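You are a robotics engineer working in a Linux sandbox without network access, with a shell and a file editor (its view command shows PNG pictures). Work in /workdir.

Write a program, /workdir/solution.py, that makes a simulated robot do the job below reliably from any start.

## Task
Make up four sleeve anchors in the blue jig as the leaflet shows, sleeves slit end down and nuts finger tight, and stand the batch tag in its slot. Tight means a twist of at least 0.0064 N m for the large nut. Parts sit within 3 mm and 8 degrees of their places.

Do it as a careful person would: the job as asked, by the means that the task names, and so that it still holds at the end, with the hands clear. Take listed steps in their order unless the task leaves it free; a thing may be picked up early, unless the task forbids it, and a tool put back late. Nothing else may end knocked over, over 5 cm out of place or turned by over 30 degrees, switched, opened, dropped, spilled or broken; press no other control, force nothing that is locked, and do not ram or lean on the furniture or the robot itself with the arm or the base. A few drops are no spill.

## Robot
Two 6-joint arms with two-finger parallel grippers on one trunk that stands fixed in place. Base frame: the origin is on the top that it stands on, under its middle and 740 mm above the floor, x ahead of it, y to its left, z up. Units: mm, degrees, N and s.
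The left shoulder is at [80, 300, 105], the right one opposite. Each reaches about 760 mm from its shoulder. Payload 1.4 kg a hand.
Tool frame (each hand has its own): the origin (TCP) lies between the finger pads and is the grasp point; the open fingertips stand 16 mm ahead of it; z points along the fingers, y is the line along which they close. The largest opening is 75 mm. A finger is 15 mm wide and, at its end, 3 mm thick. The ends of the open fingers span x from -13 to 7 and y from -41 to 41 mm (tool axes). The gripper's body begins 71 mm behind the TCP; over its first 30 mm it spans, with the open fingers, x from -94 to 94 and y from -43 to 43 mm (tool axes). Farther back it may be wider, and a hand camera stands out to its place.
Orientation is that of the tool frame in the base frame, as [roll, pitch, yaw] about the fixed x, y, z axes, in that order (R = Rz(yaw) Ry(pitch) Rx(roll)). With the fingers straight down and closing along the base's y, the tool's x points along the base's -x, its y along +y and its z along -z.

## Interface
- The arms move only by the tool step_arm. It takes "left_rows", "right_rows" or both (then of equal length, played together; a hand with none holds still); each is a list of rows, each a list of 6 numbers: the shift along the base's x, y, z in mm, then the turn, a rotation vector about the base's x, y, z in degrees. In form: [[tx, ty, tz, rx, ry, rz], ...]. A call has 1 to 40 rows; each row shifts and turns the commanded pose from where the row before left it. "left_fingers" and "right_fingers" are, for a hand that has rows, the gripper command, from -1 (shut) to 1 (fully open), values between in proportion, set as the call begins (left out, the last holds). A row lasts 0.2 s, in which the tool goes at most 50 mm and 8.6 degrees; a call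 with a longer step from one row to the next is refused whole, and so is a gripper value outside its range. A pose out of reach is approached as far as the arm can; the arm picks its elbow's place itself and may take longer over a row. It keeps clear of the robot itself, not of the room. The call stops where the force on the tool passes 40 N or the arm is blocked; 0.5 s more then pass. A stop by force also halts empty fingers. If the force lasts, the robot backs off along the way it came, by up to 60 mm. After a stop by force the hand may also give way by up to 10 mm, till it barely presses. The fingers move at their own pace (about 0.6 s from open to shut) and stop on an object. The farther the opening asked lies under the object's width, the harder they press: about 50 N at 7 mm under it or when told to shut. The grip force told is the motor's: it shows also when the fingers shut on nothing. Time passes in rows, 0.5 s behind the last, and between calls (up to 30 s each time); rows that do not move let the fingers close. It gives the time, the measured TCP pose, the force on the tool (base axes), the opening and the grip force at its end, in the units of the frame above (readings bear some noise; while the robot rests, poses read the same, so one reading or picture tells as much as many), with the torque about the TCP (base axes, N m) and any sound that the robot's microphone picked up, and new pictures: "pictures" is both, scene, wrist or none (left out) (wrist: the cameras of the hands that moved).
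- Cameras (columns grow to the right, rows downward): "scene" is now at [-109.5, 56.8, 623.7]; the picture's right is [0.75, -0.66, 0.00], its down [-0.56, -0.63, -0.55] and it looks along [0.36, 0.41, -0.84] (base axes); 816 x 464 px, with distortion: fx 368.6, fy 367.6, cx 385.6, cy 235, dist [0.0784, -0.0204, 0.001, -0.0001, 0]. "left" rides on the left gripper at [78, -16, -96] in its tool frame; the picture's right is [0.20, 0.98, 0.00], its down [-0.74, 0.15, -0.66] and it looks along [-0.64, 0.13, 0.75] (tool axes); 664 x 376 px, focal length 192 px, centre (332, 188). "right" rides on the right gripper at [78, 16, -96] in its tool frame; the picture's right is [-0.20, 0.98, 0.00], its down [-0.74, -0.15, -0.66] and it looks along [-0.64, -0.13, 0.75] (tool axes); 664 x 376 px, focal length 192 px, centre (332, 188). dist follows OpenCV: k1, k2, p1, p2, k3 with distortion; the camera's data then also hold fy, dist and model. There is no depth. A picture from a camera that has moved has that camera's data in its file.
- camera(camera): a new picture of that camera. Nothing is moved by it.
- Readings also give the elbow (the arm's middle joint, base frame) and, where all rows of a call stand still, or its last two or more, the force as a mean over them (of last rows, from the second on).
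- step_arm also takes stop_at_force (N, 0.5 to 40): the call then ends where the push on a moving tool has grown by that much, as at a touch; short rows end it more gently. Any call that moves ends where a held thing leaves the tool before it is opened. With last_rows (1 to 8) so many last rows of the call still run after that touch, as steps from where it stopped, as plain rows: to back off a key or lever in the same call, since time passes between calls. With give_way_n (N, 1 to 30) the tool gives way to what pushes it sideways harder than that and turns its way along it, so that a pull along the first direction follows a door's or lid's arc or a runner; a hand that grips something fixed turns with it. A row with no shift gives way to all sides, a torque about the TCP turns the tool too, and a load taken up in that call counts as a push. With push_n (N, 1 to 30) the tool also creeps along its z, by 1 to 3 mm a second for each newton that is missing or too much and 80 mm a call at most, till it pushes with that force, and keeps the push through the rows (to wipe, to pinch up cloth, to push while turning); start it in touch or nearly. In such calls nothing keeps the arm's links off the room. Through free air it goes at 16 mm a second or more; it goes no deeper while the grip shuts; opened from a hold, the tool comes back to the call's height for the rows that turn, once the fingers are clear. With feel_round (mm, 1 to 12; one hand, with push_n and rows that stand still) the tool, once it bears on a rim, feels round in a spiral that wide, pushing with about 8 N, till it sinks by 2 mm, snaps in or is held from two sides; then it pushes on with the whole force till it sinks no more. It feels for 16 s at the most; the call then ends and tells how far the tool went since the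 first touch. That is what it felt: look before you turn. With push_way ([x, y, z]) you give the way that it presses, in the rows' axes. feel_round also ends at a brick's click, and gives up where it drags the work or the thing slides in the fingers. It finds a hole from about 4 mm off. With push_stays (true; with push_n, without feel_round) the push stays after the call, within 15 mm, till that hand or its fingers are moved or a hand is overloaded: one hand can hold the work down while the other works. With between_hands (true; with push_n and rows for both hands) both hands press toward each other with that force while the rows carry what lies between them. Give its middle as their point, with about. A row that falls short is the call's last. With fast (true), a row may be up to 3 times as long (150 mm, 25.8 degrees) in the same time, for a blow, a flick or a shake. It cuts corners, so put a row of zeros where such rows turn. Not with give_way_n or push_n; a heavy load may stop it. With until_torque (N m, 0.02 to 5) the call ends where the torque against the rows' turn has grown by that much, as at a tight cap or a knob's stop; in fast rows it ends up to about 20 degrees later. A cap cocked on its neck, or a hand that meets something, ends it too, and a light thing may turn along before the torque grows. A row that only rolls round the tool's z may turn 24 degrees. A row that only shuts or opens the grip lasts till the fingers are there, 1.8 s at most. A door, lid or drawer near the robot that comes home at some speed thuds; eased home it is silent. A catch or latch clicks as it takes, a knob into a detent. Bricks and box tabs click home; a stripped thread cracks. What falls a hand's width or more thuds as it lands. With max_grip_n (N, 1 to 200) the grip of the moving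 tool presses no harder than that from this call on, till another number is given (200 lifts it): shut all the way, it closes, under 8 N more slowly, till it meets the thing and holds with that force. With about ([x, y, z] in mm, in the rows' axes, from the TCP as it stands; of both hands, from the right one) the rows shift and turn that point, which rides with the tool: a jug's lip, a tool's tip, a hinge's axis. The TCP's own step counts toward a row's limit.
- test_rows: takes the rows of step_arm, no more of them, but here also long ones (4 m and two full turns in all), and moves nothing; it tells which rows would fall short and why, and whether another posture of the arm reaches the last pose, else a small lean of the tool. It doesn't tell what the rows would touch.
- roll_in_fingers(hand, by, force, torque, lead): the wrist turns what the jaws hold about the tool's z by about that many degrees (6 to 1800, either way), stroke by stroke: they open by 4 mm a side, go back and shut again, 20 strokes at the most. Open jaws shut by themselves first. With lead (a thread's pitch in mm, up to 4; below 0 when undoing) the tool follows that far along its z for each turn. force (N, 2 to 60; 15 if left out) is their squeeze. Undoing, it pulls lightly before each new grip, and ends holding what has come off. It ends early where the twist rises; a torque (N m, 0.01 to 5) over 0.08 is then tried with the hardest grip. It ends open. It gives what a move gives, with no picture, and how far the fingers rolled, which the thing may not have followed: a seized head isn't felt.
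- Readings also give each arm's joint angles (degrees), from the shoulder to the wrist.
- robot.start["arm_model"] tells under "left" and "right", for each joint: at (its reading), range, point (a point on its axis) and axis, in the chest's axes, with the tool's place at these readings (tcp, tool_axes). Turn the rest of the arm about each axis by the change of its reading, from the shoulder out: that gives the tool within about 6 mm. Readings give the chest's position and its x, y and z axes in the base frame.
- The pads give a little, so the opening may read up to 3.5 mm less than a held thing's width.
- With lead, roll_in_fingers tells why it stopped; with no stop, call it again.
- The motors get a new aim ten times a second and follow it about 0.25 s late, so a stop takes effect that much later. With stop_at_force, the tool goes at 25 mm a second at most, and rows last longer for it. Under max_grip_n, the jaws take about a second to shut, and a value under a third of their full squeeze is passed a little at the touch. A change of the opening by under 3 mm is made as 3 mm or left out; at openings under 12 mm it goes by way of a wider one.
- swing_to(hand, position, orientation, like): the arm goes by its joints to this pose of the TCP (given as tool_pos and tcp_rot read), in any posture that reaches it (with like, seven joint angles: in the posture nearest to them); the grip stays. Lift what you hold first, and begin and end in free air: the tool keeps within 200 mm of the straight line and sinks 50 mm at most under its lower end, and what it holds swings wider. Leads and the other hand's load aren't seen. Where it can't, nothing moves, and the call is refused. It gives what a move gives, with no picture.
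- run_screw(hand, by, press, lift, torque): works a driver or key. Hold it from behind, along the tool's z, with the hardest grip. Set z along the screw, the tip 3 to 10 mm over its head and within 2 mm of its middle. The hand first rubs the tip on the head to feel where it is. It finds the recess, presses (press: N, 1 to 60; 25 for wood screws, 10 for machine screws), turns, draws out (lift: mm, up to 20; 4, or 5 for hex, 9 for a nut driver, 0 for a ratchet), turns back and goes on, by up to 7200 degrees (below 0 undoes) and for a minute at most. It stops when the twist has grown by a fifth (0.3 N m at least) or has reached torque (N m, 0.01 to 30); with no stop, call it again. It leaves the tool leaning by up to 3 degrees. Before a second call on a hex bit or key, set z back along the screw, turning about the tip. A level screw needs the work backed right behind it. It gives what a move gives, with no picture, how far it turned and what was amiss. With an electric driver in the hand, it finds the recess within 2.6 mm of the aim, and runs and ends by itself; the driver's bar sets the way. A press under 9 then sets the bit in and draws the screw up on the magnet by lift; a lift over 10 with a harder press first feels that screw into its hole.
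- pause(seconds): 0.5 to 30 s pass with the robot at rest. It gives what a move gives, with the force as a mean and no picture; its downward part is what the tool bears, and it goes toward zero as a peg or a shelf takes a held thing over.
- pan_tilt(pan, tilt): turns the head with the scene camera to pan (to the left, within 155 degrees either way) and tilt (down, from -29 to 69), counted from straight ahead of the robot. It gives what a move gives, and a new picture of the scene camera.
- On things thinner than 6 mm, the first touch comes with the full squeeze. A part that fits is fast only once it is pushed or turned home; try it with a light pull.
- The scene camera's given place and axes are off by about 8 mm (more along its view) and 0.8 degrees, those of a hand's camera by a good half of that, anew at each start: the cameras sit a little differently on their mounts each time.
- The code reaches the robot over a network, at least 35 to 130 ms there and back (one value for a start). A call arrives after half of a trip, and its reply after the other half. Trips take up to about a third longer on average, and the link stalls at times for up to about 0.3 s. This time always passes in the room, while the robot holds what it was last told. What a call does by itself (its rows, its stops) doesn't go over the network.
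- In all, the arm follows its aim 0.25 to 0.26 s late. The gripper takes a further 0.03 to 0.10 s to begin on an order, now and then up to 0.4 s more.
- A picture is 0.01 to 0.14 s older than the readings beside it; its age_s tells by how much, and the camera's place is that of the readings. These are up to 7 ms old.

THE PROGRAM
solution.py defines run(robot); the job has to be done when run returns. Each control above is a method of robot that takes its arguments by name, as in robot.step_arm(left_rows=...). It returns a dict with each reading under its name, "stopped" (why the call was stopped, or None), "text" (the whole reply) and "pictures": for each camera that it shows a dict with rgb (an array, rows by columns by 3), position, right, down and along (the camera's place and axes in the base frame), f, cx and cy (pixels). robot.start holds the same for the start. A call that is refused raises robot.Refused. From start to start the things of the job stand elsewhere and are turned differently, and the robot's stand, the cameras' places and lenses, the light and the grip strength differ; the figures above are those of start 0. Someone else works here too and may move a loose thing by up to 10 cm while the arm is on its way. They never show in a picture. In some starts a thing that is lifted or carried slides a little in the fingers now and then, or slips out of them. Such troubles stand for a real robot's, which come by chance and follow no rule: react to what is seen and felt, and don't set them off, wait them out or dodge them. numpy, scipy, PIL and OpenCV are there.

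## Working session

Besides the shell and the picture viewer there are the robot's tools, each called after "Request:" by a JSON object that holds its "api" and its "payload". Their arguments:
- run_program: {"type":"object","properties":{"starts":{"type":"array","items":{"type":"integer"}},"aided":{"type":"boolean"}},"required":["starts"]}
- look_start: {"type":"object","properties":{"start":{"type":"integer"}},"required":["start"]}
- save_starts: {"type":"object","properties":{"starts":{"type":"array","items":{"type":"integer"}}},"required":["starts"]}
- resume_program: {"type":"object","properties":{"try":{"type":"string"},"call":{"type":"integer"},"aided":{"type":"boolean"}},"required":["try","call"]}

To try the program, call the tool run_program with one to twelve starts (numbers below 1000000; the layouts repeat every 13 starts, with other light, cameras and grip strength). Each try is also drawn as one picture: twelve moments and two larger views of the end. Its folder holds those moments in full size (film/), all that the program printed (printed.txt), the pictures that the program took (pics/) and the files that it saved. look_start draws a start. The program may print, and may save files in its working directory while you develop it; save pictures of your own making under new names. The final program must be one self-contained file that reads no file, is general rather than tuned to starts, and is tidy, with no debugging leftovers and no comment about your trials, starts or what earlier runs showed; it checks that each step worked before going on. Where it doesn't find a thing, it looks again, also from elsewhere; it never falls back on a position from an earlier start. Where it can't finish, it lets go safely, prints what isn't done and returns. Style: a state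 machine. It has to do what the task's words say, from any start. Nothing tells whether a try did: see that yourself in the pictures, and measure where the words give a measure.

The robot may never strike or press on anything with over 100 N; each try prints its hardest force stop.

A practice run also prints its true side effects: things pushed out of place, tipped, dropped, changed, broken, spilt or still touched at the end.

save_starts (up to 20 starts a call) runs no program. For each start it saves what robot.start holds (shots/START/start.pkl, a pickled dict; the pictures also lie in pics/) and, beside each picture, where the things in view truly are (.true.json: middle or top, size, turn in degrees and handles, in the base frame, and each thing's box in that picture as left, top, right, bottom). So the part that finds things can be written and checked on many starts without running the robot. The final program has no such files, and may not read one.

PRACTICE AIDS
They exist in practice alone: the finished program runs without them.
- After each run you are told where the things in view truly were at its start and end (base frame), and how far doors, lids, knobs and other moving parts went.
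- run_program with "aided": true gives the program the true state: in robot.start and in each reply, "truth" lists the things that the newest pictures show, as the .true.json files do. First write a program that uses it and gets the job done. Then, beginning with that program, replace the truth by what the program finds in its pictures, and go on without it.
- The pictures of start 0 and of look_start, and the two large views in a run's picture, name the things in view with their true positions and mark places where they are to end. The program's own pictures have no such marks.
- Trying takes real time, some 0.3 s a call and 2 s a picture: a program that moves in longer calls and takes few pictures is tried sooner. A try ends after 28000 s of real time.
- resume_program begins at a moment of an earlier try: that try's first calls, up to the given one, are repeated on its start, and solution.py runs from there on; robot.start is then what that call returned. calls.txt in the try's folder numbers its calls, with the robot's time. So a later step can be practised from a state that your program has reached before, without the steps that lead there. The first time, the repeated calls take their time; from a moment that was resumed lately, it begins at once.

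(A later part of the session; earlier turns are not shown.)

```bash
cd /workdir && cat src/f_hand.py src/g_search.py
```

```text
# ---------------------------------------------------------------- the hand

HOUSING = [Box([-55, -45, -130], [30, 45, -66]), Box([30, -44, -130], [96, 12, -76]), Box([-94, -43, -110], [-50, 43, -55])]


class Stopped(Exception):
    """A move did not get to its end."""


class Dropped(Exception):
    """The part has left the fingers."""


def in_jaws(part):
    """The pose in the tool frame that a part takes when the jaws shut on it."""
    axis = unit(part[:3, 2] * [1, 0, 1])
    return frame([np.cross([0, 1, 0], axis), [0, 1, 0], axis], part[:3, 3] * [1, 0, 1])


class Hand:
    """Takes the tool to true poses, clear of the things on the table."""

    def __init__(self, arm, world, stock):
        self.arm, self.world, self.stock, self.foot = arm, world, stock, arm.chain.foot
        self.kind = None                               # what is held
        self.taken = self.held = np.eye(4)             # its pose in the tool frame, at first and now
        self.doubt = None                              # covariance of the first

    def bearing(self, point):
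        return heading(point[:2] - self.foot)

    def polar(self, radius, bearing, z, lean=0, turn=0):
        a = np.radians(bearing)
        return hand_pose([*(self.foot + radius * np.array([np.cos(a), np.sin(a)])), z], bearing + turn, lean)

    def overlook(self, radius, bearing, turn=0):
        """A high pose from which the table is seen at that distance from the arm's foot."""
        return self.polar(radius, bearing, 150 + 0.5 * (radius - 170), 0.18 * (radius - 170), turn)

    def radius(self, point):
        return norm(point[:2] - self.foot)

    def joints(self, T, margin=1.5):
        """Joint angles for a pose, or None where it is out of reach."""
        bearing = self.bearing(T[:3, 3])
        q = self.world.joints(T, np.array([-bearing, 10, 100, 60, 90, wrap(heading(-T[:2, 0]) - bearing)]))
        return q if self.arm.chain.margin(q) > margin else None

    def highest(self, T, wish):
        """That pose raised by as much of wish as the arm reaches."""
        return next((pose(z=z) @ T for z in np.arange(wish, 0, -6) if self.joints(pose(z=z) @ T, 2.5) is not None), T)

    def aloft(self, T):
        """A pose high over that one, tipped outward as far as the arm needs it."""
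        T = self.drawn_in(T, 280)
        around = np.cross(unit(np.r_[T[:2, 3] - self.foot, 0]), [0, 0, 1])
        options = (frame((pose(0, 0, 0, *around * tip) @ T)[:3, :3].T, [*T[:2, 3], 190]) for tip in range(0, 80, 10))
        return next((X for X in options if self.joints(X, 2.5) is not None), T)

    def drawn_in(self, T, radius):
        """That pose, no farther from the arm's foot than radius."""
        out = T[:2, 3] - self.foot
        return pose(*out * min(0, radius / norm(out) - 1)) @ T

    def allows(self, poses, room):
        """Whether the arm can take these poses with that much room between the hand and its own body."""
        joints = [self.joints(T, 3) for T in poses]
        if any(q is None for q in joints):
            return False
        tried = [self.drawn_in(T, self.radius(T[:3, 3]) - room) for T in poses if self.radius(T[:3, 3]) < 250]
        tried += [self.drawn_in(T, self.radius(T[:3, 3]) - room / 3) for T in map(self.arm.chain.forward, joints)]
        return self.arm.permits(self.polar(280, self.bearing(poses[0][:3, 3]), 150, 10), tried)

    def obstacles(self, but=(0, 0), within=0):
        """What stands on the table as rows of x, y, z and a radius, but for what is near a point."""
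        balls = [np.zeros((0, 4))]
        for name in self.world.found & set(BLOCKS):
            own = np.vstack([shape.balls() for shape in self.stock.shapes(name)])
            balls.append(np.c_[apply(self.world.place(name), own[:, :3]), own[:, 3]])
        balls = np.vstack(balls)
        return balls[norm(balls[:, :2] - but[:2], axis=1) >= within]

    @staticmethod
    def gap(solids, T, balls):
        """Least distance of solids in the frame T from the balls."""
        balls = balls[norm(balls[:, :2] - T[:2, 3], axis=1) < 200]
        points = apply(inv(T), balls[:, :3])
        return min((solid.distance(points) - balls[:, 3]).min(initial=99) for solid in solids)

    def headroom(self, solids, T):
        """Least height of solids in the frame T over what lies under them."""
        corners = apply(T, np.vstack([solid.corners for solid in solids]))
        return (corners[:, 2] - self.world.ground(corners)).min()

    def clearance(self, T, balls):
        """Least distance of the hand and its load from the obstacles and the table."""
        groups = [(HOUSING + self.world.fingers(), T)] + ([([self.kind.bulk], T @ self.held)] if self.kind else [])
        return min(min(self.gap(solids, X, balls), self.headroom(solids, X)) for solids, X in groups)

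    def fits_in(self, T, width, balls, margin):
        """Whether the open hand has room at this pose. The jaws may be down on the ground."""
        standing = balls[(balls[:, 3] > 0) | (balls[:, 2] > self.world.ground(balls[:, :3]) + 25)]
        return self.gap(jaws(width), T, standing) > margin and self.gap(jaws(width), T, balls) > 0 \
            and min(self.gap(HOUSING, T, balls), self.headroom(HOUSING, T)) > 6

    def follow(self, path, look=False, **options):
        if any(q is None for q in path):
            raise Stopped("out of reach")
        while len(path) > 35:
            self.follow(path[:30], **dict(options, rest=0))
            path = path[30:]
        if look:
            options.update(pictures="wrist", rest=max(2, options.get("rest", 0)))
        done = self.arm.follow(path, **options)
        note('      .', self.arm.robot.n, self.world.tool()[:3, 3], 'F', self.arm.force, 'w', self.arm.width, self.arm.reply['stopped'] or '', [l for l in self.arm.reply['text'].split('\n') if 'reach' in l or 'sound' in l] or '')  # dev
        if self.kind and ("left the" in (self.arm.reply["stopped"] or "") or self.arm.width < self.kind.widths[0] - 3):
            raise Dropped
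        if not done:
            raise Stopped(self.arm.reply["stopped"] or "out of reach")

    def slide(self, T, step=12, **options):
        """Go to a pose in a straight line."""
        now, q, path = self.world.tool(), self.arm.q, []
        shift, turn = T[:3, 3] - now[:3, 3], turn_of(T @ inv(now))
        count = int(max(norm(shift) / step, norm(turn) / 5)) + 1
        for share in np.arange(1, count + 1) / count:
            X = pose(0, 0, 0, *turn * share) @ now
            X[:3, 3] = now[:3, 3] + shift * share
            path.append(self.world.joints(X, q))
            q = q if path[-1] is None else path[-1]
        self.follow(path, **options)

    def settle(self, T, point=(0, 0, 0), within=0.45, tries=4):
        """Nudge the tool until a point of it is where that pose puts it."""
        for _ in range(tries):
            miss = apply(self.world.tool(), point) - apply(T, point)
            if norm(miss[:2]) < within and abs(miss[2]) < 1.2 or norm(self.arm.force) > 6:
                return
            self.slide(T, rest=0)

    def travel(self, T, **options):
        """Swing to a pose, by the first of a few routes that is clear."""
        goal = self.joints(T, 0.5)
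        if goal is None:
            raise Stopped("out of reach")
        ends, balls, best = (self.world.tool(), T), self.obstacles(), (-np.inf, None)
        rise, fall = (self.joints(self.highest(self.drawn_in(X, 280), max(0, 190 - X[2, 3])), 0.5) for X in ends)
        up, down = (self.joints(self.aloft(X), 0.5) for X in ends)
        for route in ([goal], [fall, goal], [rise, goal], [rise, fall, goal], [up, goal], [down, goal],
                      [rise, up, down, fall, goal]):
            if all(q is not None for q in route):
                legs = [self.arm.between(a, b) for a, b in zip([self.arm.q, *route], route)]
                gap = min(self.clearance(self.world.tool(q=q), balls) for leg in legs for q in leg)
                if gap > best[0] + 1:
                    best = gap, legs
                if gap > 12:
                    break
        note('    travel legs', len(best[1]), 'gap', best[0])  # dev
        for leg in best[1][:-1]:
            self.follow(leg, rest=0)
        self.follow(best[1][-1], **options)

    def rise(self, height=142):
        """Go straight up to a height that clears the anchors, or as far as the arm can."""
        tool = self.world.tool()
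        if tool[2, 3] < height - 3:
            self.slide(self.highest(tool, height - tool[2, 3]), step=10, free=False)

    def spin(self, points, yaws, lean=0, step=18, **options):
        """Turn the tool about the upright, from one point and yaw to another."""
        count = int(np.ceil(abs(yaws[1] - yaws[0]) / step)) + 1
        path = [self.joints(hand_pose(point, yaw, lean), 0.3)
                for point, yaw in zip(np.linspace(*points, count), np.linspace(*yaws, count))]
        self.follow(path[1:], free=False, fast=True, **options)

    def twist(self, count):
        """Mean of some readings of the torque about the upright."""
        total = 0.0
        for _ in range(count):
            self.arm.follow([], free=False)
            total += self.arm.reply["left_wrist_torque"][2]
        return total / count

    def set_fingers(self, width, rest=3, **options):
        self.follow([], free=False, rest=rest, left_fingers=width / 37.5 - 1, **options)

    def part(self):
        """Pose of the held part."""
        return self.world.tool() @ self.held


class Winder:
    """Turns a nut down by half turns. The aim at either end of a stroke is corrected by its last miss."""

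    PITCH, GRIP, OPENING = 1.75, 20.5, 28

    def __init__(self, hand, axis, height):
        self.hand, self.axis, self.height = hand, axis, height
        self.yaws, self.bias = hand.bearing(axis) + np.array([90, -90]), np.zeros((2, 3))

    def point(self):
        return np.r_[self.axis, self.height + self.GRIP]

    def miss(self):
        return self.hand.world.tool()[:3, 3] - self.point()

    def begin(self):
        """Come down on the nut from above."""
        hand, above = self.hand, np.r_[self.axis, 134]
        hand.slide(hand_pose(above, heading(-hand.world.tool()[:2, 0])), left_fingers=self.OPENING / 37.5 - 1, rest=0)
        hand.spin((above, above), (heading(-hand.world.tool()[:2, 0]) + 1, self.yaws[0]))
        hand.slide(hand_pose(self.point(), self.yaws[0]), step=6)
        hand.settle(hand_pose(self.point(), self.yaws[0]), within=0.6, tries=2)

    def turn(self, press, squeeze):
        """Shut the fingers and turn, aiming lower than the nut by press."""
        start, self.height = self.point(), max(NUT.seat, self.height - self.PITCH / 2)
        self.hand.set_fingers(0, rest=1, max_grip_n=squeeze)
        if self.hand.arm.width < NUT.widths[0]:
            self.hand.set_fingers(self.OPENING)
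            raise Stopped("no nut between the fingers")
        self.hand.spin(self.bias + [start, self.point()] - [0, 0, press], self.yaws)
        note('    stroke', self.height, self.miss(), self.bias.ravel(), self.hand.arm.force, self.hand.arm.reply['left_wrist_torque'], self.hand.arm.width)  # dev

    def ease(self):
        self.hand.slide(hand_pose(self.point() + self.bias[1], self.yaws[1]), free=False, rest=0)

    def let_go(self):
        self.hand.set_fingers(self.OPENING, rest=1)
        self.bias[1, :2] -= 0.6 * self.miss()[:2]

    def turn_back(self):
        self.hand.spin(self.bias[::-1] + self.point(), self.yaws[::-1], step=24)
        note('    back', self.miss())  # dev
        self.bias[0] -= 0.7 * self.miss()
        self.bias[1, 2] = self.bias[0, 2]




# ---------------------------------------------------------------- stray parts

def halves(radius, z):
    points, along = circle(0, 0, z, radius, 10)
    return [(points[k:k + 5], along[k:k + 5]) for k in (0, 5)]


# What a stray part is looked for by, about its middle and with x towards the camera: groups of edges that must
# all be seen, and points that have its colour.
SKETCHES = {
    "bolt": ([line([0, y, -50], [0, y, 50], 10) for y in (5.8, -5.8)], line([0, 0, -50], [0, 0, 50], 6)[0]),
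    "sleeve": ([line([0, y, -38], [0, y, 38], 10) for y in (8, -8)], line([0, 0, -36], [0, 0, 36], 6)[0]),
    "washer": (halves(11.9, 1) + [circle(0, 0, 1, 6.6, 10)], circle(0, 0, 1, 9.2, 6)[0]),
    "nut": ([circle(0, 0, 5, 5.8, 10), circle(0, 0, 4, 10, 10)], circle(0, 0, 5, 8, 6)[0]),
    "tag": ([line([-25, 0, z], [25, 0, z], 5) for z in (28, -28)] + [line([x, 0, -28], [x, 0, 28], 5) for x in (25, -25)],
            np.array([[x, 0, z] for x in (-21, 0, 21) for z in (-24, 24)], float))}


class Sighting:
    """A picture reduced to the edges that the known things do not explain."""

    def __init__(self, picture, world, stock, kind):
        self.picture, self.kind, self.back = picture, kind, inv(world.camera())
        known, foreign = copy(picture), picture.green < -0.06
        for block in BLOCKS:
            shapes, view = stock.shapes(block), world.view(block, world.x)
            foreign &= picture.silhouette(shapes, view) == 0
            known.cover([shape for shape in shapes if isinstance(shape, (Rod, Screen))], view, 1)
            for u, v in picture.visible(shapes, view)[1]:
                cv2.circle(known.clear, (round(u), round(v)), 2, 0, -1)
        known.clear *= ~self.bulky(foreign, world.camera())
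        slope = cv2.Sobel(picture.smooth, -1, 1, 0) + 1j * cv2.Sobel(picture.smooth, -1, 0, 1)
        doubled = (slope ** 2).sum(2) / 64
        doubled *= np.clip((abs(doubled) ** 0.5 - 2.5) / 7, 0, 1) / (abs(doubled) + 1e-6)
        colour = picture.green > 0.1 if kind is TAG else (picture.green < -0.06) & (picture.warm > -0.1) & (picture.light > -1.1)
        self.layers = np.float32(np.dstack([doubled.real, doubled.imag, np.ones_like(colour), colour]) * known.clear[..., None])
        self.lure = self.layers[..., 3] * cv2.GaussianBlur(np.float32(abs(doubled) * known.clear), (0, 0), 3) ** 2

    def spots(self, heights, random):
        """Points at these heights that lie on something unexplained in the picture."""
        chance = np.float64(self.lure.ravel()) + 1e-6
        v, u = np.unravel_index(random.choice(chance.size, len(heights), p=chance / chance.sum()), self.lure.shape)
        uv = np.c_[u, v] + random.normal(0, 2, (len(u), 2))
        rays = np.c_[(uv - self.picture.centre) / self.picture.f, np.ones(len(u))] @ self.back[:3, :3]
        eye = inv(self.back)[:3, 3]
        return eye + rays * ((eye[2] - heights) / np.maximum(-rays[:, 2], 0.3))[:, None]

    def bulky(self, foreign, camera):
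        """The pixels in and about patches that are too broad to be a part."""
        v, u = np.indices(foreign.shape)
        rays = np.dstack([(np.dstack([u, v]) - self.picture.centre) / self.picture.f, np.ones(u.shape)])
        millimetres = camera[2, 3] / np.maximum(-rays @ camera[2, :3], 0.05) / self.picture.f
        core = cv2.distanceTransform(np.uint8(foreign), cv2.DIST_L2, 3) * millimetres > 15
        return cv2.distanceTransform(np.uint8(~core), cv2.DIST_L2, 3) < 20 / millimetres + 2

    def blur(self, pixels):
        self.map = cv2.GaussianBlur(self.layers, (0, 0), pixels)
        self.gain = (1 + (pixels / 1.6) ** 2) ** 0.5

    def support(self, middles, axes, sides):
        """How much speaks for the part at each of many poses; nothing where they are hidden."""
        edges, inside = SKETCHES[self.kind.name]
        R = np.float32(self.back[:3, :3].T)
        middles, axes = middles @ R + np.float32(self.back[:3, 3]), axes @ R
        sides = sides @ R if self.kind is TAG else unit(np.cross(middles, axes))
        frames = np.stack([np.cross(sides, axes), sides, axes], 1)

        def read(points):
            seen = np.float32(points) @ frames + middles[:, None]
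            rays = seen[..., :2] / np.maximum(seen[..., 2:], 1)
            return rays, self.picture.sample(self.map, rays * self.picture.f + self.picture.centre, cv2.BORDER_CONSTANT)

        groups = []
        for points, along in edges:
            (rays, value), along = read(points), np.float32(along) @ frames
            u, v = np.moveaxis(along[..., :2] - rays * along[..., 2:], -1, 0)
            edge = (value[..., 0] * (v * v - u * u) - value[..., 1] * 2 * u * v) / (u * u + v * v + 0.02)
            groups.append((np.minimum(self.gain * edge, value[..., 2]) - 0.25 * value[..., 2]).mean(1))
        value = read(inside)[1]
        return (np.min(groups, 0) + np.mean(groups, 0)) / 2 + 0.7 * (value[..., 3] - 0.9 * value[..., 2]).mean(1)


class Search:
    """Finds the pose of a stray part by trying very many and breeding the best."""

    def __init__(self, world, kind, near):
        self.world, self.kind, self.near, self.random = world, kind, near, np.random.default_rng(0)
        self.sightings, self.ruled_out = [], []

    def resting(self, middles, axes, sides):
        """Height at which the part's middle comes to rest when it is turned that way."""
        wide = self.kind.bulk.corners[:, 0].max()
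        steps = np.linspace(-0.5, 0.5, 7 if self.kind.length > 50 else 2) * self.kind.length
        points = middles[:, None] + axes[:, None] * steps[:, None]
        below = wide * (abs(np.cross(sides, axes)[:, 2]) if self.kind is TAG else np.sqrt(1.000001 - axes[:, 2] ** 2))
        return (self.world.ground(points, 3 * self.kind.rod) - axes[:, 2:] * steps).max(1) + below

    def scatter(self, count, sightings, near=None):
        """Poses on what the pictures show, or about a place: half of them lying or standing plainly."""
        random, rod = self.random, self.kind.rod
        plain = random.choice([0, 90], count, p=(0.3, 0.7) if rod else (0.6, 0.4) if self.kind is TAG else (1, 0))
        lean = np.radians(np.where(random.random(count) < 0.5, plain, random.uniform(0, 90 if rod else 45, count)))
        way = random.uniform(0, 2 * np.pi, count)
        axes = np.c_[np.sin(lean) * np.cos(way), np.sin(lean) * np.sin(way), np.cos(lean)]
        sides = np.cross(np.c_[-np.sin(way), np.cos(way), np.zeros(count)], axes)
        if near is None:
            heights = random.choice([3, 3, 17, 30], count) + self.kind.length / 2 * axes[:, 2]
            middles = np.vstack([seen.spots(z, random) for seen, z in zip(sightings, np.array_split(heights, len(sightings)))])
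        else:
            middles = near + random.normal(0, 1, (count, 3)) * random.choice([5, 12], (count, 1))
        middles[:, 2] = self.resting(middles, axes, sides) - self.depth(middles, axes) * random.uniform(0, 1.3, count).clip(0, 1)
        return np.float32([middles, axes, sides])

    def depth(self, middles, axes):
        """How far a rod may be sunk in a hole under its foot."""
        depth = np.zeros(len(middles))
        if self.kind.rod:
            feet = middles - axes * np.sign(axes[:, 2:]) * (self.kind.length / 2 - 15)
            for block, spots in (("rack", BOLT.spots + SLEEVE.spots), ("jig", [(0, y) for y in HOLES])):
                for hole in apply(self.world.place(block), [[*spot, 0] for spot in spots]):
                    depth[(norm(feet[:, :2] - hole[:2], axis=1) < 12) & (abs(axes[:, 2]) > 0.7)] = 26
        return depth

    def vary(self, poses, size):
        middles, axes, sides = poses
        shift, turn, roll = self.random.normal(0, size, poses.shape)
        axes = unit(axes + turn * 1.5 / max(self.kind.length, 20))
        sides = unit(np.cross(np.cross(axes, sides + roll / 30), axes))
        return np.float32([middles + shift + axes * roll[:, :1] * self.kind.length / 40, axes, sides])

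    def scores(self, poses, sightings):
        """Mean support in the pictures, less a toll for floating, sinking in and leaning."""
        total = np.zeros(poses.shape[1])
        for k in range(0, len(total), 10000):
            total[k:k + 10000] = sum(sighting.support(*poses[:, k:k + 10000]) for sighting in sightings)
        afloat, upright = poses[0, :, 2] - self.resting(*poses), abs(poses[1, :, 2])
        toll = 0.03 * np.maximum(0, afloat - 12) + 0.1 * np.maximum(0, -afloat - 3 - self.depth(*poses[:2]))
        toll += 0.01 * np.maximum(0, norm(poses[0, :, :2] - self.world.arm.chain.foot, axis=1) - 560)
        if self.kind in (WASHER, NUT):
            toll += 0.5 * np.sqrt(1.000001 - upright ** 2) * (1 + 2 * (upright < 0.7))
        for middle in self.ruled_out:
            toll += 9 * (norm(poses[0] - middle, axis=1) < 20)
        return total - toll

    def breed(self, poses, sightings):
        """The likeliest pose of the part's middle, and how much speaks for it."""
        for blur, count, size in ((2.5, 3000, 2.5), (2, 1000, 2), (1.5, 300, 1.2), (1, 100, 0.7), (0.7, 30, 0.4), (0.7, 1, 0)):
            for sighting in sightings:
                sighting.blur(blur)
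            scores = self.scores(poses, sightings)
            kept = poses[:, np.argsort(-scores)[:count]]
            poses = np.concatenate([kept] + [self.vary(kept, size) for _ in range(30)], 1)
        middle, axis, side = kept[:, 0]
        return frame([np.cross(side, axis), side, axis], middle), scores.max()

    def likeliest(self):
        """The place that most looks like the part in the newest pictures, if any does."""
        middle, score = self.breed(self.scatter(200000, self.sightings[-3:]), self.sightings[-6:])
        note('    likeliest', middle[:3, 3], tilt(middle), score)  # dev
        return middle[:3, 3] if score > 0.4 else None

    def polish(self, guess, spread, sightings):
        """Fit the outline in several pictures at once. Returns the pose and the fits."""
        part, unsure = guess, spread_about(self.kind.length / 2, (0.8,) * 3, (0.3,) * 3)
        shapes = self.kind.outline + self.world.burying(guess)
        for _ in range(3):
            hessian = inv(spread)
            pull = hessian @ six(inv(part) @ guess)
            fits = [seen.picture.fit(shapes, seen.back @ part, spread + unsure) for seen in sightings]
            for seen, fit in zip(sightings, fits):
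                weight = fit.hessian @ inv(np.eye(6) + unsure @ fit.hessian)
                hessian, pull = hessian + weight, pull + weight @ six(inv(seen.back @ part) @ fit.pose)
            part = part @ pose(*np.linalg.solve(hessian, pull))
        return part, fits

    def share(self, part):
        """The share of the outline that the newest pictures show of a part at that very pose."""
        fits = self.polish(part, spread_about(0, (0.7,) * 3, (0.5,) * 3), self.sightings[-3:])[1]
        return sum(fit.score * fit.count for fit in fits) / max(1, sum(fit.count for fit in fits))

    def examine(self, near, count):
        """The pose of the part's foot from the last few, close pictures; None if it is not the part."""
        kind, sightings = self.kind, self.sightings[-count:]
        middle, support = self.breed(self.scatter(60000, sightings, near), sightings)
        middle = middle @ pose(rx=180 * (tilt(middle) > 90))
        axis, lying = middle[:3, 2], kind.rod and tilt(middle) > 75
        if lying:
            axis = unit(axis * [1, 1, 0])
        elif tilt(middle) < (3 if kind.rod else 14):
            axis = np.array([0, 0, 1.0])
        side = unit(np.cross(axis, middle[:3, 0]))
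        level = frame([np.cross(side, axis), side, axis], middle[:3, 3])
        rest = self.resting(level[None, :3, 3], axis[None], side[None])[0]
        settled = axis[2] in (0, 1) and abs(level[2, 3] - rest) < 6
        if settled:
            middle, middle[2, 3] = level, rest
        middle = middle if kind is TAG else facing(middle, [0.01, 0, -1])
        spread = spread_about(kind.length / 2, (1 if settled and lying else 2, 2, 1 if settled and not lying else 2),
                              (3 if lying or not settled else 0.3, 0.3 if settled else 3, 2))
        variants = [pose(rx=flip) @ pose(z=z) for flip in (0, 180)[:1 + (tilt(middle) > 55)] for z in (-6, -3, 0, 3, 6)] \
            if kind.rod else [pose(rz=a) for a in range(0, 60 if kind is NUT else 1, 10)]
        part, fits = max((self.polish(middle @ variant @ pose(z=-kind.length / 2), spread, sightings) for variant in variants),
                         key=lambda option: sum(map(worth, option[1])))
        if kind is SLEEVE and tilt(middle) > 55:
            note('    slit', self.slit(part), self.slit(part @ pose(z=kind.length, rx=180)))  # dev
            part = max(part, part @ pose(z=kind.length, rx=180), key=self.slit)
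        note('    examine', apply(part, [0, 0, kind.length / 2]), 'axis', part[:3, 2], 'settled', settled, 'support', support / count, [f'{f.score:.2f}/{f.count}' for f in fits])  # dev
        if support / count > 0.2 and sum(map(worth, fits)) > 0.08 * sum(fit.count for fit in fits):
            return part
        self.ruled_out.append(near)
        return None

    def slit(self, sleeve):
        """How clearly a dark line runs up from the sleeve's foot to a dark spot."""
        best = 0.0
        for seen in self.sightings:
            T = seen.back @ sleeve
            a, z = np.meshgrid(np.radians(heading(inv(T)[:2, 3]) + np.arange(-70, 71, 7)), np.arange(5.0, 72))
            uv = seen.picture.project(apply(T, np.dstack([8 * np.cos(a), 8 * np.sin(a), z])))
            if seen.picture.sample(seen.picture.clear, uv, cv2.BORDER_CONSTANT).min() > 0.5:
                light = seen.picture.sample(seen.picture.light, uv)
                darker = (light[::-1] - light)[:26, 2:-2].mean(0)
                spot = (light[29:36].mean(0) - light[21:29].min(0)).max()
                best = max(best, (darker - np.median(darker)).max() + spot / 2)
        return best
```

```bash
cd /workdir && sed -n 1,290p src/h_job.py
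```

```text
# ---------------------------------------------------------------- the job

ANCHORS = [(0, HOLES[k]) for k in (2, 1, 3, 0)]
ORDER = [(kind, place) for kind in STACK for place in ANCHORS] + [(TAG, tuple(SLOT.mean(0)[:2]))]
FIRST_LOOK = {"jig": (170, 0), "rack": (260, -55), "board": (260, 65)}        # distance and bearing
JIG_VIEWS = ((-10, 150, 0, -50), (0, 150, 0, 45), (0, 190, 22, 20), (10, 150, 0, 0))
TOUR = (-75, -38, 0, 38, 75)                                                  # bearings that cover the table
NUDGES = [np.zeros(2)] + [radius * point[:2] for radius, count in ((1.5, 4), (3.2, 8))
                          for point in circle(0, 0, 0, 1, count)[0]]
SEEN = 0.44            # share of an outline that must be found
TIGHT = 0.0064         # N m


class GiveUp(Exception):
    """This step cannot be done."""


class Job:
    """The state machine. Each state is a method that returns the next one."""

    def __init__(self, robot):
        self.arm, self.stock = Arm(robot), Stock()
        self.world = World(self.arm)
        self.hand = Hand(self.arm, self.world, self.stock)
        self.eye = Eye(self.hand)
        self.todo, self.failures, self.tight = list(ORDER), 0, False
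        self.kind = self.place = None                  # the step in hand
        self.block = self.part = self.spot = None      # the part's pose in a block; no spot if it has gone astray
        self.grip = self.lean = self.turn = None       # the tool's pose in the part's frame, and its side at the jig
        self.nudge, self.hunt, self.lay_by = np.zeros(2), None, None

    def run(self):
        state = self.survey
        while state:
            note(state.__name__.upper(), self.kind and self.kind.name, self.place, 't', self.arm.reply['time'])  # dev
            try:
                state = state()
            except Dropped:
                note('DROPPED', self.arm.reply['stopped'])  # dev
                state = self.lost
            except (Stopped, self.arm.robot.Refused) as why:
                note('STOPPED', why)  # dev
                self.failures += 1
                state = self.recover
            except GiveUp as why:
                note('GIVEUP', why)  # dev
                print(f"Stopping: {why}.")
                state = self.finish

    # ------------------------------------------------------------ finding things

    def survey(self):
        hand = self.hand
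        hand.travel(hand.overlook(260, 0))
        self.seek("jig")
        for (bearing, *view), fingers in zip(JIG_VIEWS, (0.3, 0.3, 0, 0)):
            middle = self.world.place("jig")[:3, 3]
            hand.travel(hand.polar(np.clip(hand.radius(middle) + 15, 170, 200), hand.bearing(middle) + bearing, *view),
                        left_fingers=fingers, look=True)
            self.eye.look("jig", 'survey')
        self.seek("board")
        self.seek("rack")
        return self.choose

    def seek(self, block):
        """Look for a block from one place after another."""
        hand, (radius, bearing) = self.hand, FIRST_LOOK[block]
        if block in self.world.found:
            bearing = hand.bearing(self.world.place(block)[:3, 3])
        for offset in (0, -30, 30, -60, 60, -90, 90):
            for distance in (radius, 190, 320) if abs(bearing + offset) < 110 else ():
                hand.travel(hand.overlook(distance, bearing + offset), look=True)
                self.eye.look(None, 'seek')
                if self.eye.find(block):
                    return
        raise GiveUp(f"the {block} was not found")

    def choose(self):
        if not self.todo:
            return self.finish
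        self.kind, self.place = self.todo[0]
        if not self.stock.kept[self.kind.name]:
            raise GiveUp(f"no {self.kind.name} is left")
        holder = self.world.place(self.kind.holder)
        self.spot = min(self.stock.kept[self.kind.name], key=lambda spot: self.hand.radius(apply(holder, [*spot, 0])))
        self.block, self.part = self.kind.holder, pose(*self.spot, self.kind.foot, rz=90)
        return self.approach

    # ------------------------------------------------------------ taking a part

    def target(self):
        """Pose of the part that is to be taken."""
        return self.world.place(self.block) @ self.part

    def approach(self):
        hand, eye, kind = self.hand, self.eye, self.kind
        middle = self.world.place(kind.holder)[:3, 3]
        radius = np.clip(hand.radius(middle) - 55, 200, 310)
        hand.travel(hand.polar(radius, hand.bearing(middle), 165, 12), left_fingers=kind.opening / 37.5 - 1, look=True)
        eye.look(None, kind.name + ' watch')
        if not eye.find(kind.holder):
            self.seek(kind.holder)
        return self.reach

    def clear_of(self, grip, part):
        """The pose from which the open fingers come down round the part."""
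        top = apply(part, self.kind.bulk.corners)[:, 2].max()
        return pose(*unit([0, 0, 1] - grip[:3, 1] * grip[2, 1]) * max(26, top + 24 - grip[2, 3])) @ grip

    def grips(self, holds):
        """Poses of the tool round the part that touch nothing else, each with its lean; the handiest first."""
        hand, kind, part, astray = self.hand, self.kind, self.target(), self.spot is None
        middle, period = apply(part, [0, 0, kind.length / 2]), {"nut": 60, "tag": 180}.get(kind.name)
        balls, bearing = hand.obstacles(middle, 45 if kind is TAG else 14), hand.bearing(middle)
        if not period:
            part = facing(part, [*unit(middle[:2] - hand.foot), -100])
        for margin in (6, 1):
            for ahead, height, lean in holds:
                options = [part @ pose(rz=yaw) @ hand_pose([ahead, 0, height], 0, lean) for yaw in range(0, 360, period or 20)]
                turns = [abs(wrap(heading(grip[:2, 1]) - 90 - bearing)) for grip in options]
                for turn, grip in sorted(zip(turns, options), key=lambda option: option[0]):
                    short = max(0, 0.3 - hand.headroom(jaws(kind.opening), grip))
                    grip = pose(z=short) @ grip
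                    if turn < (105 if astray or period else 65) and short < (3 if kind is NUT else 9.5) \
                            and abs(grip[2, 1]) < 0.3 and hand.fits_in(grip, kind.opening, balls, margin):
                        yield grip, lean

    def plan_grip(self):
        """Choose a grip with which the arm can both lift the part and fit it."""
        hand, kind, part = self.hand, self.kind, self.target()
        for room in (10 + 3 * min(self.failures, 3), 3):
            for grip, self.lean in self.grips(kind.holds(self.spot is None)):
                lifted = pose(z=kind.lift - kind.foot) @ grip if self.spot else self.clear_of(grip, part)
                if hand.allows([lifted, grip], room) and self.plan_turn(in_jaws(inv(grip) @ part), room / 2):
                    note('    grip lean', self.lean, 'turn', wrap(heading(grip[:2, 1]) - 90 - hand.bearing(grip[:3, 3])), 'r', hand.radius(grip[:3, 3]), 'at', (inv(part) @ grip)[:3, 3])  # dev
                    self.grip, self.lay_by = inv(part) @ grip, None
                    return True
        return kind.rod and self.spot is None and self.plan_lay_by()

    def plan_lay_by(self):
        """Choose a grip across a rod that lies awkwardly, and a free place to lay it down the right way round."""
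        hand, kind, part = self.hand, self.kind, self.target()
        balls, middle = hand.obstacles(), pose(z=kind.length / 2)
        places = [hand.polar(radius, bearing, kind.bulk.radius + 1, 0, turn) @ pose(ry=-90) @ inv(middle)
                  for bearing in (0, 15, -15, 30, -30, -45) for radius in (250, 215) for turn in (85, -85)]
        places = [X for X in places if hand.gap([kind.bulk], X, balls * [1, 1, 0, 1]) > 28]
        holds = [(0, kind.length * share, lean) for lean in (90, -90, 75, -75, 105, -105, 60, -60, -120, 120)
                 for share in (0.5, 0.7, 0.3)]
        for grip, self.lean in self.grips(holds):
            if hand.allows([self.clear_of(grip, part), grip], 3):
                self.grip = inv(part) @ grip
                for self.lay_by in places:
                    down = self.lay_by @ self.grip
                    if hand.headroom(HOUSING + jaws(kind.opening), down) > -2 and hand.allows([pose(z=30) @ down, down], 5):
                        note('    lay by', self.lean, apply(self.lay_by, [0, 0, kind.length / 2]), self.lay_by[:3, 2])  # dev
                        return True
        return False

    def locate(self):
        """Measure a nut, which lies loose, or a part that has gone astray. Returns whether it is there."""
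        kind = self.kind
        if kind is not NUT and self.spot:
            return True
        guesses = [self.part @ pose(rz=a) for a in range(-30, 30, 5)] if kind is NUT else [self.part]
        fit, seen = self.eye.measure(kind, self.block, guesses, shift=0.7 if self.spot else 2)
        note(f'    locate {fit.score:.2f}/{fit.count}', six(inv(self.part) @ seen), truth_at(self, kind, apply(self.target(), [0, 0, kind.length / 2])))  # dev
        if fit.score > SEEN:
            seen[2, 3] = self.part[2, 3]
            self.part = self.part @ pose(rz=six(inv(self.part) @ seen)[5] * (kind is NUT))
            self.part[:3, 3] = seen[:3, 3]
        return fit.score > (SEEN if kind is NUT else 0.25)

    def reach(self):
        hand, kind = self.hand, self.kind
        for _ in range(2 if kind is NUT else 1):
            if not self.plan_grip():
                raise GiveUp(f"the {kind.name} is out of reach")
            grip = self.target() @ self.grip
            above = self.clear_of(grip, self.target())
            hand.travel(hand.highest(above, 6) if hand.joints(above) is not None else hand.highest(grip, 60),
                        left_fingers=kind.opening / 37.5 - 1, look=True)
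            if self.eye.look(self.block, kind.name + ' above') < 0.42 and self.spot:
                return self.retry
            if not self.locate():
                return self.missing
        return self.take

    def take(self):
        hand, kind = self.hand, self.kind
        hand.slide(pose(z=4) @ self.target() @ self.grip, step=8, stop_at_force=15)
        hand.settle(self.target() @ self.grip, within=0.8, tries=2)
        self.eye.look(self.block, kind.name + ' around')
        if not self.locate():
            return self.missing
        hand.settle(self.target() @ self.grip, within=0.9, tries=3)
        flat = kind is WASHER and hand.headroom(self.world.fingers(), self.target() @ self.grip) < 0.5 and not self.spot
        if flat:
            hand.slide(pose(z=-3.5) @ self.target() @ self.grip, free=False)
        hand.set_fingers(0, rest=5, max_grip_n=200)
        if not kind.widths[0] < self.arm.width < kind.widths[1]:
            note('    BAD WIDTH', self.arm.width)  # dev
            hand.set_fingers(kind.opening)
            return self.missing
        hand.kind, hand.taken = kind, in_jaws(inv(self.grip) if flat else inv(self.world.tool()) @ self.target())
        hand.held, leaning = hand.taken, 3 < tilt(self.target()) < 87
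        hand.doubt = spread_about(inv(hand.held)[2, 3], (0.6, 0.25, 1) if self.spot else (1.2, 0.25, 1 + kind.rod),
                                  (0.4, 4 if leaning else 1.5, 2 if kind is NUT else 0.1))
        if self.spot:
            self.stock.kept[kind.name].remove(self.spot)
        return self.lift

    def lift(self):
        hand, kind, part = self.hand, self.kind, self.target()
        way = part[:3, 2] if kind.rod and tilt(part) < 45 else np.array([0, 0, 1])
        clear = pose(*way * min(32, kind.lift - kind.foot)) @ self.world.tool()
        if hand.joints(clear, 0.5) is not None:
            hand.slide(clear, step=6, free=False, rest=0)
        wish = max(kind.lift, kind.mouth) + 20 - hand.part()[2, 3]
        hand.slide(hand.highest(self.world.tool(), max(0, wish)), step=20, look=True)
        self.eye.look(None, kind.name + ' lifted')
        self.eye.gauge()
        return self.carry

    # ------------------------------------------------------------ fitting it

    def over(self, z, out=0, held=None):
        """The tool's pose that holds the part upright with its foot at that height over its place."""
        hand, jig = self.hand, self.world.place("jig")
        point = apply(jig, [*self.place + self.nudge, z])
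        point[:2] += out * unit(point[:2] - hand.foot)
        return pose(*point, rz=heading(jig[:2, 0]) + self.turn) @ inv(hand.held if held is None else held)

    def plan_turn(self, held, room):
        """Choose from which side the hand comes to the jig. Returns whether it can from any."""
        hand, kind = self.hand, self.kind
        ahead = wrap(hand.bearing(self.axis()) - heading(self.world.place("jig")[:2, 0]))
        if kind is TAG:
            turns = sorted((90, -90), key=lambda turn: abs(turn - ahead))
        elif kind is NUT:
            turns = ahead + np.array([30, 50, 70])
        else:
            sides = (42, -46, 30, 56, -60, 75, -75) if ahead < 2 else (-46, 42, -60, 56, 30, -75, 75)
            turns = ahead + np.array((0,) * int(self.lean < 14) + sides + (15, -25, 0, 90, -90))
        balls = hand.obstacles(self.axis(), 40 if kind is TAG else 15)
        for self.turn in turns:
            high, low = (self.over(z, held=held) for z in (kind.mouth + 16, kind.seat - 5))
            if hand.fits_in(pose(z=5) @ low, kind.opening, balls, 3) and hand.allows([high, low], room):
                note('    turn', self.turn - ahead, 'room', room, 'r', hand.radius(self.axis()))  # dev
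                return True
        return False

    def carry(self):
        hand, kind, self.nudge = self.hand, self.kind, np.zeros(2)
        if self.lay_by is not None:
            return self.lay_down
        if not any(self.plan_turn(held, room) for held in (hand.held, hand.taken) for room in (10, 5, 0)):
            raise GiveUp(f"the place of the {kind.name} is out of reach")
        near = next((T for T in (self.over(kind.mouth + 15, out) for out in (55, 25)) if hand.joints(T, 2.5) is not None),
                    self.over(kind.mouth + 15))
        hand.travel(hand.highest(near, 10 if kind.mouth > 50 else 35), look=True)
        self.eye.look("jig", kind.name + ' near')
        self.eye.gauge()
        return self.aim

    def aim(self):
        hand, kind = self.hand, self.kind
        hand.slide(self.over(kind.mouth + 16), look=True)
        self.eye.look("jig", kind.name + ' high')
        self.eye.gauge()
        hand.slide(self.over(kind.mouth + 5), step=5)
        hand.settle(self.over(kind.mouth + 5), hand.held[:3, 3], tries=3)
        self.eye.look("jig", kind.name + ' hover')
        self.eye.gauge()
        return self.insert

    def lower(self, heights):
        """Lower the part through these heights until it rests on something. Returns its foot's height."""
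        for z in heights:
            self.hand.slide(self.over(z), step=6, free=False, rest=0)
            foot = self.hand.part()[:3, 3]
            note('    down', z, 'err', foot - apply(self.over(z) @ self.hand.held, [0, 0, 0]), self.nudge)  # dev
            if foot[2] > z + 3.5:
                break
        return self.hand.part()[2, 3]

    def insert(self):
        hand, kind = self.hand, self.kind
        for self.nudge in NUDGES[:None if self.failures else 5]:
```

```bash
cd /workdir && sed -n 290,560p src/h_job.py; cat dev/hook.py dev/x6.py dev/x10.py dev/t32.py
```

```text
        for self.nudge in NUDGES[:None if self.failures else 5]:
            if self.nudge.any():
                note('    HOP')  # dev
                hand.slide(self.over(max(kind.mouth, hand.part()[2, 3]) + 4), step=5, free=False, rest=0)
            hand.settle(self.over(kind.mouth + 4), hand.held[:3, 3])
            foot = self.lower(kind.mouth + np.array([2, 0, -2, -5, -8]))
            if kind is NUT:
                return self.start_thread if abs(foot - kind.mouth) < 4 else self.retry
            if foot < kind.mouth - 4:
                return self.seat
        return self.retry

    def seat(self):
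        hand, kind, entered = self.hand, self.kind, self.nudge
        stages = {60, 42, 37, 33} if kind is SLEEVE else set()
        stages |= set(kind.seat + np.array([10, 3, -1, -5, -10, -15, -20]))
        foot = self.lower(sorted((z for z in stages if z < hand.part()[2, 3] - 3), reverse=True))
        for nudge in NUDGES[1:5]:
            if foot > kind.seat + 2.5:
                self.nudge = entered + nudge
                foot = self.lower([foot - 5, kind.seat - 5])
        note('    seated', foot, kind.seat)  # dev
        self.nudge = entered
        hand.slide(self.over(foot), free=False, rest=0)
        self.let_go()
        return self.check

    def let_go(self):
        self.hand.kind = None
        self.hand.set_fingers(self.kind.opening)
        self.stock.fitted[self.kind.name].append(self.place)

    def inspect(self):
        """Look at the part just fitted, from up to three sides. Returns its pose in the jig if it is there."""
        hand, kind, jig = self.hand, self.kind, self.world.place("jig")
        hand.rise(110 if kind is TAG else 142)
        turns = [pose(rz=a) for a in range(0, 60 if kind is NUT else 1, 10)]
        views = [None] + [hand.polar(max(hand.radius(self.axis()), 150), hand.bearing(self.axis()), 146, 8, turn)
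                          for turn in (-40, 40)]
        if kind is TAG:
            turns = [pose(z=28, rx=a) @ pose(z=-28, rz=-90) for a in range(-24, 25, 4)]
            views = [hand_pose(apply(jig, [*np.add(self.place, shift), 100]), heading(jig[:2, 0]) + turn, lean)
                     for *shift, turn, lean in ((0, 0, 0, 12), (20, 20, -35, 0), (45, 25, -40, 0), (70, 0, 0, 0))]
        around = [Rod(0, 0, radius, -kind.seat, top - kind.seat, "")
                  for radius, top in {"bolt": [(23, 35)], "sleeve": [(23, 35), (6, 108)], "washer": [(6, 108)]}.get(kind.name, [])]
        guesses, found = [pose(*self.place, kind.seat + z) @ turn for z in np.arange(-2, 20, 1.5) for turn in turns], []
        for view in views:
            if view is not None:
                if not hand.allows([view], 10):
                    continue
                hand.travel(view, look=True)
            self.eye.look("jig", kind.name + ' check')
            fit, seen = self.eye.measure(kind, "jig", guesses, around)
            note(f'    inspect {fit.score:.2f}/{fit.count}', six(seen) - [*self.place, kind.seat, 0, 0, 0], truth_at(self, kind, apply(self.world.place('jig'), [*self.place, kind.seat + 20])))  # dev
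            if fit.score > SEEN:
                found.append(seen)
                if self.seated(seen) or kind is NUT and not self.tight:
                    break
        return min(found, key=lambda seen: seen[2, 3], default=None)

    def seated(self, seen):
        return seen[2, 3] < self.kind.seat + 6 and tilt(seen) < 8

    def check(self):
        seen = self.inspect()
        self.block, self.part, self.spot = "jig", pose(*self.place, self.kind.seat) if seen is None else seen, None
        if seen is None:
            self.stock.fitted[self.kind.name].remove(self.place)
            return self.missing
        return self.judge

    def judge(self):
        """The part is at its place: is it all the way down, and tight?"""
        kind = self.kind
        if kind is NUT and not (self.tight and self.seated(self.part)):
            self.tight = False
            return self.tighten if self.part[2, 3] < NUT.seat + 5 else self.run_down
        if not self.seated(self.part):
            note('    REFIT')  # dev
            self.stock.fitted[kind.name].remove(self.place)
            self.count_failure()
            return self.reach
        self.todo.pop(0)
        self.failures, self.tight = 0, False
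        return self.choose

    # ------------------------------------------------------------ running a nut down

    def axis(self):
        return apply(self.world.place("jig"), [*self.place, 0])[:2]

    def start_thread(self):
        hand, tool = self.hand, self.world.tool()
        yaw, point = heading(-tool[:2, 0]), np.r_[self.axis(), tool[2, 3]]
        hand.spin((point - [0, 0, 4], point - [0, 0, 4.6]), (yaw, yaw - 120), self.lean, step=12)
        hand.slide(pose(z=point[2] - 0.6 - self.world.tool()[2, 3]) @ self.world.tool(), free=False, rest=0)
        self.let_go()
        return self.check

    def run_down(self):
        winder = Winder(self.hand, self.axis(), min(self.part[2, 3], NUT.mouth - 0.6))
        winder.begin()
        for stroke in range(int((winder.height - NUT.seat) / winder.PITCH * 2)):
            if stroke:
                winder.turn_back()
            winder.turn(4 if stroke < 2 else 1, 20)
            winder.let_go()
        self.count_failure()
        return self.check

    def tighten(self):
        """Turn on with the nut pressed down, until the twist that it takes is well over what is asked."""
        winder, twists = Winder(self.hand, self.axis(), NUT.seat + 1), []
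        winder.begin()
        while not self.tight and len(twists) < 7:
            if twists:
                winder.turn_back()
            winder.turn(10, 200)
            loaded = self.hand.twist(8)
            winder.ease()
            winder.let_go()
            twists.append(loaded - self.hand.twist(8))
            self.tight = len(twists) > 2 and np.mean(twists[-3:]) > 2 * TIGHT
            note('    twist', loaded * 100, twists[-1] * 100)  # dev
        self.count_failure()
        return self.check

    # ------------------------------------------------------------ a part that has gone astray

    def lost(self):
        """The part has slipped from the fingers. Over its place, it may have fallen into it."""
        hand = self.hand
        self.block, self.part, self.spot = "jig", inv(self.world.place("jig")) @ hand.part(), None
        hand.kind = None
        if norm(self.part[:2, 3] - self.place) < 15:
            self.let_go()
            return self.check
        hand.set_fingers(self.kind.opening)
        return self.missing

    def missing(self):
        """The part is not where it was thought to be."""
        self.count_failure()
        if self.spot:
            self.stock.kept[self.kind.name].remove(self.spot)
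        self.spot, self.hunt = None, Search(self.world, self.kind, apply(self.target(), [0, 0, self.kind.length / 2]))
        self.hand.rise()
        return self.search

    def sight(self, views):
        for view in views:
            self.hand.travel(view, left_fingers=-0.2, look=True)
            self.hunt.sightings.append(self.eye.sighting(self.kind))

    def close_views(self, point):
        """Low poses from which a point is seen from different sides."""
        hand, balls = self.hand, self.hand.obstacles()
        for turn in (60, 0, -60):
            yaw = hand.bearing(point) + turn
            views = (hand_pose(point + [0, 0, z], yaw, lean) @ pose(x=back)
                     for z in (65, 95, 125, 155) for lean, back in ((25, 20), (10, 0), (0, -30), (35, 50)))
            view = next((T for T in views if hand.clearance(T, balls) > 18 and hand.allows([T], 10)), None)
            if view is not None:
                yield view

    def search(self):
        """Look about where the part last was, then farther off, and take a close look at what may be it."""
        hand, hunt, kind = self.hand, self.hunt, self.kind
        radius, bearing = hand.radius(hunt.near), hand.bearing(hunt.near)
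        sweeps = [[(radius - 20, bearing + offset) for offset in (0, 18, -18)]]
        sweeps += [[(180, b), (290, b + 12), (330, b - 12)] for b in sorted(TOUR, key=lambda b: abs(b - bearing))]
        for sweep in sweeps:
            self.sight(hand.overlook(np.clip(r, 170, 340), np.clip(b, -90, 100)) for r, b in sweep)
            if sweep is sweeps[0] and self.fell_back():
                return self.choose
            point = hunt.likeliest()
            views = [] if point is None else list(self.close_views(point))
            self.sight(views)
            part = hunt.examine(point, len(views)) if views else None
            note('    truth', [(t['centre'], t['yaw'], t['tilt']) for t in self.arm.reply.get('truth', []) if t['name'] == NAMES[self.kind.name] and point is not None and norm(np.array(t['centre']) - point) < 45])  # dev
            if part is not None:
                return self.found(part)
        raise GiveUp(f"a {self.kind.name} has gone astray and was not found")

    def fell_back(self):
        """Whether the part stands in its holder again; if so, it is entered there."""
        kind, kept = self.kind, self.stock.kept[self.kind.name]
        for spot in set(kind.spots) - set(kept) if kind is not NUT else ():
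            if self.hunt.share(self.world.place(kind.holder) @ pose(*spot, kind.foot, rz=90)) > (0.33 if kind.rod else 0.5):
                note('    FELL BACK', spot)  # dev
                kept.append(spot)
                return True
        return False

    def lay_down(self):
        self.part = inv(self.world.place(self.block)) @ self.lay_by
        self.put_back()
        return self.missing

    def found(self, part):
        self.block = min(BLOCKS, key=lambda block: norm(self.world.place(block)[:3, 3] - part[:3, 3]))
        if norm(part[:2, 3] - self.axis()) < 4 and tilt(part) < 8 and part[2, 3] > self.kind.seat - 6:
            self.block = "jig"
            self.stock.fitted[self.kind.name].append(self.place)
        self.part = inv(self.world.place(self.block)) @ part
        return self.judge if self.place in self.stock.fitted[self.kind.name] else self.reach

    # ------------------------------------------------------------ other troubles, and the end

    def count_failure(self):
        self.failures += 1
        if self.failures > 10:
            raise GiveUp(f"the {self.kind.name} could not be fitted" if self.kind else "the arm is blocked")

    def retry(self):
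        self.count_failure()
        return self.recover

    def recover(self):
        """Back off, and take the step up again where it can be."""
        if self.failures > 10:
            self.count_failure()
        hand = self.hand
        if hand.kind:
            hand.rise(self.world.tool()[2, 3] + max(10, self.kind.mouth + 15 - hand.part()[2, 3]))
            return self.carry
        if self.kind is None:
            return self.survey
        hand.set_fingers(self.kind.opening)
        hand.rise()
        if self.place in self.stock.fitted[self.kind.name]:
            return self.check
        return self.choose if self.spot else self.missing

    def put_back(self):
        """Set the held part down where it was taken."""
        hand = self.hand
        grip = self.target() @ self.grip @ hand.taken @ inv(hand.held)
        grip = pose(z=max(0, -hand.headroom(self.world.fingers(), grip))) @ grip
        hand.travel(hand.highest(grip, self.kind.lift - self.kind.foot if self.spot else 40))
        try:
            hand.slide(grip, step=5, stop_at_force=8)
        finally:
            hand.kind = None
            hand.set_fingers(self.kind.opening)

    def finish(self):
        hand = self.hand
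        for kind, place in self.todo:
            print(f"Not done: the {kind.name} at {place[1]:.0f} mm along the jig.")
        for step in [self.put_back] * bool(hand.kind) + [hand.rise, lambda: hand.travel(hand.polar(290, 0, 185, 15), look=True)]:
            try:
                step()
            except (Stopped, Dropped, self.arm.robot.Refused) as why:
                print(f"While clearing the hand away: {why!r}")
        self.eye.look("jig", 'end')  # dev


def run(robot):
    robot = Spy(robot)  # dev
    try:  # dev
        Job(robot).run()  # dev
    finally:  # dev
        dump()  # dev
    return  # dev
    Job(robot).run()

# ---- development logging
import pickle, time
np.set_printoptions(precision=2, suppress=True, linewidth=220)
DEV = open('dev.txt', 'w'); LOG = []
def note(*a):
    DEV.write(' '.join(f'{v:.2f}' if isinstance(v, (float, np.floating)) else str(v) for v in a) + '\n'); DEV.flush()
class Spy:
    def __init__(s, robot):
        s.robot, s.start, s.Refused, s.n = robot, robot.start, robot.Refused, 0
        LOG.append(dict(n=0, call='start', kw={}, reply=s.strip(robot.start)))
    @staticmethod
    def strip(r):
        r = dict(r); r['pictures'] = {k: {a: b for a, b in v.items() if a != 'rgb'} for k, v in r.get('pictures', {}).items()}
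        return r
    def __getattr__(s, name):
        def call(**kw):
            s.n += 1
            r = getattr(s.robot, name)(**kw)
            LOG.append(dict(n=s.n, call=name, kw=kw, reply=s.strip(r)))
            return r
        return call
def keep(**kw): LOG[-1].setdefault('dev', {}).update({k: (v.copy() if hasattr(v, 'copy') else v) for k, v in kw.items()})
def dump(): pickle.dump(LOG, open('log.pkl', 'wb'))
from copy import deepcopy
NAMES={'bolt':'long anchor bolt','sleeve':'long slit sleeve','washer':'large washer','nut':'large nut','tag':'batch tag'}
def truth_at(obj,kind,p):
    ts=[t for t in obj.arm.reply.get('truth',[]) if t['name']==NAMES[kind.name]]
    t=min(ts,key=lambda t:norm(np.array(t['centre'])-p),default=None)
    return '' if t is None or norm(np.array(t['centre'])-p)>60 else ('TRUTH',t['centre'],t['yaw'],t['tilt'])
def truth_of(eye):
    k=eye.hand.kind; c=apply(eye.hand.part(),[0,0,k.bulk.corners[:,2].max()/2]); t=truth_at(eye,k,c)
    return t and ('TRUTH',(np.array(t[1])-c).round(1).tolist(),t[3])

def _short(self):
    self.todo.pop(0); self.failures=0
    return self.choose
Job.run_down = Job.tighten = _short

_short=lambda self:(self.todo.pop(0),setattr(self,'failures',0),self.choose)[-1]
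Job.run_down = Job.tighten = _short
ORDER[:]=[(k,p) for k,p in ORDER if k is TAG or p in ANCHORS[:2]]
_lift,_finish=Job.lift,Job.finish; DONE=set(); GAVE=set()
def lift(J):
    hand,kind=J.hand,J.kind; key=(kind.name,J.place)
    if key in DONE: return _lift(J)
    DONE.add(key); rng=np.random.default_rng(int(abs(J.arm.robot.start['left_tool_pos'][0]*1000+J.arm.robot.start['left_tool_pos'][1]*10))+len(DONE))
    start=J.world.tool(); mode=rng.choice(['lift','lift','way','way','jig'])
    hand.slide(pose(z=min(32, kind.lift - kind.foot)) @ start, step=6, free=False, rest=0)
    hand.slide(hand.highest(start,(rng.uniform(60,130) if mode=='lift' else 128)-kind.foot),step=20)
    if mode!='lift':
        b=hand.highest(J.over(kind.mouth+15,out=55*(mode=='way')),10)
        q=hand.joints(b,0.5); s=rng.uniform(.2,.9) if mode=='way' else 1
        hand.travel(J.world.tool(q=J.arm.q+(q-J.arm.q)*s))
    note('DROP',kind.name,mode,hand.part()[:3,3]); hand.set_fingers(kind.opening+8,rest=5); hand.set_fingers(0,rest=5)
    raise Dropped
def finish(J):
    if J.todo and (J.kind.name,J.place) not in GAVE:
        GAVE.add((J.kind.name,J.place))
        if J.hand.kind: J.put_back()
        J.hand.rise(); J.failures=0
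        return J.choose
    return _finish(J)
Job.lift,Job.finish=lift,finish
import sys; sys.argv=['x','-1']
src=open('/workdir/dev/dry.py').read(); exec(src[:src.index('for s in (map')])
rng=np.random.default_rng(0)
for s,jig in ((0,(201,308)),(4,(151,162))):
  for kind in (BOLT,SLEEVE):
    st=pickle.load(open(f'/workdir/shots/{s}/start.pkl','rb')); rack,board,n=blocks(s); F=Fake(st); J=Job(F); J.world.x[23:32]=np.r_[jig,0,rack,board]; J.world.found|={'jig','rack','board'}
    J.kind,J.place=kind,ANCHORS[1]; J.stock.kept[kind.name]=kind.spots[2:]
    if kind is SLEEVE: J.stock.kept['bolt']=[]; J.stock.fitted['bolt']=ANCHORS[:]
    else: J.stock.fitted['bolt']=ANCHORS[:1]
    out=[]; t0=time.time()
    while len(out)<24:
        r,b,a=rng.uniform(150,450),rng.uniform(-85,20),rng.uniform(-180,180)
        X=J.hand.polar(r,b,kind.bulk.radius,0,a)@pose(ry=-90,)@pose(z=-kind.length/2)
        if J.hand.gap([kind.bulk],X,J.hand.obstacles()*[1,1,0,1])<8: continue
        J.block,J.part,J.spot='jig',inv(J.world.place('jig'))@X,None
        ok=J.plan_grip(); out.append((round(wrap(heading(X[:2,2])-b)),round(r),'-' if not ok else ('L' if J.lay_by is not None else '')+str(J.lean)))
    print(s,kind.name,'t %.1f'%((time.time()-t0)/24),X[:3,0],' '.join('%d/%d:%s'%o for o in sorted(out)))
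    if s==4 and kind is BOLT:
        J.part=inv(J.world.place('jig'))@pose(189,130,0); print(J.plan_grip(),J.lean)
```

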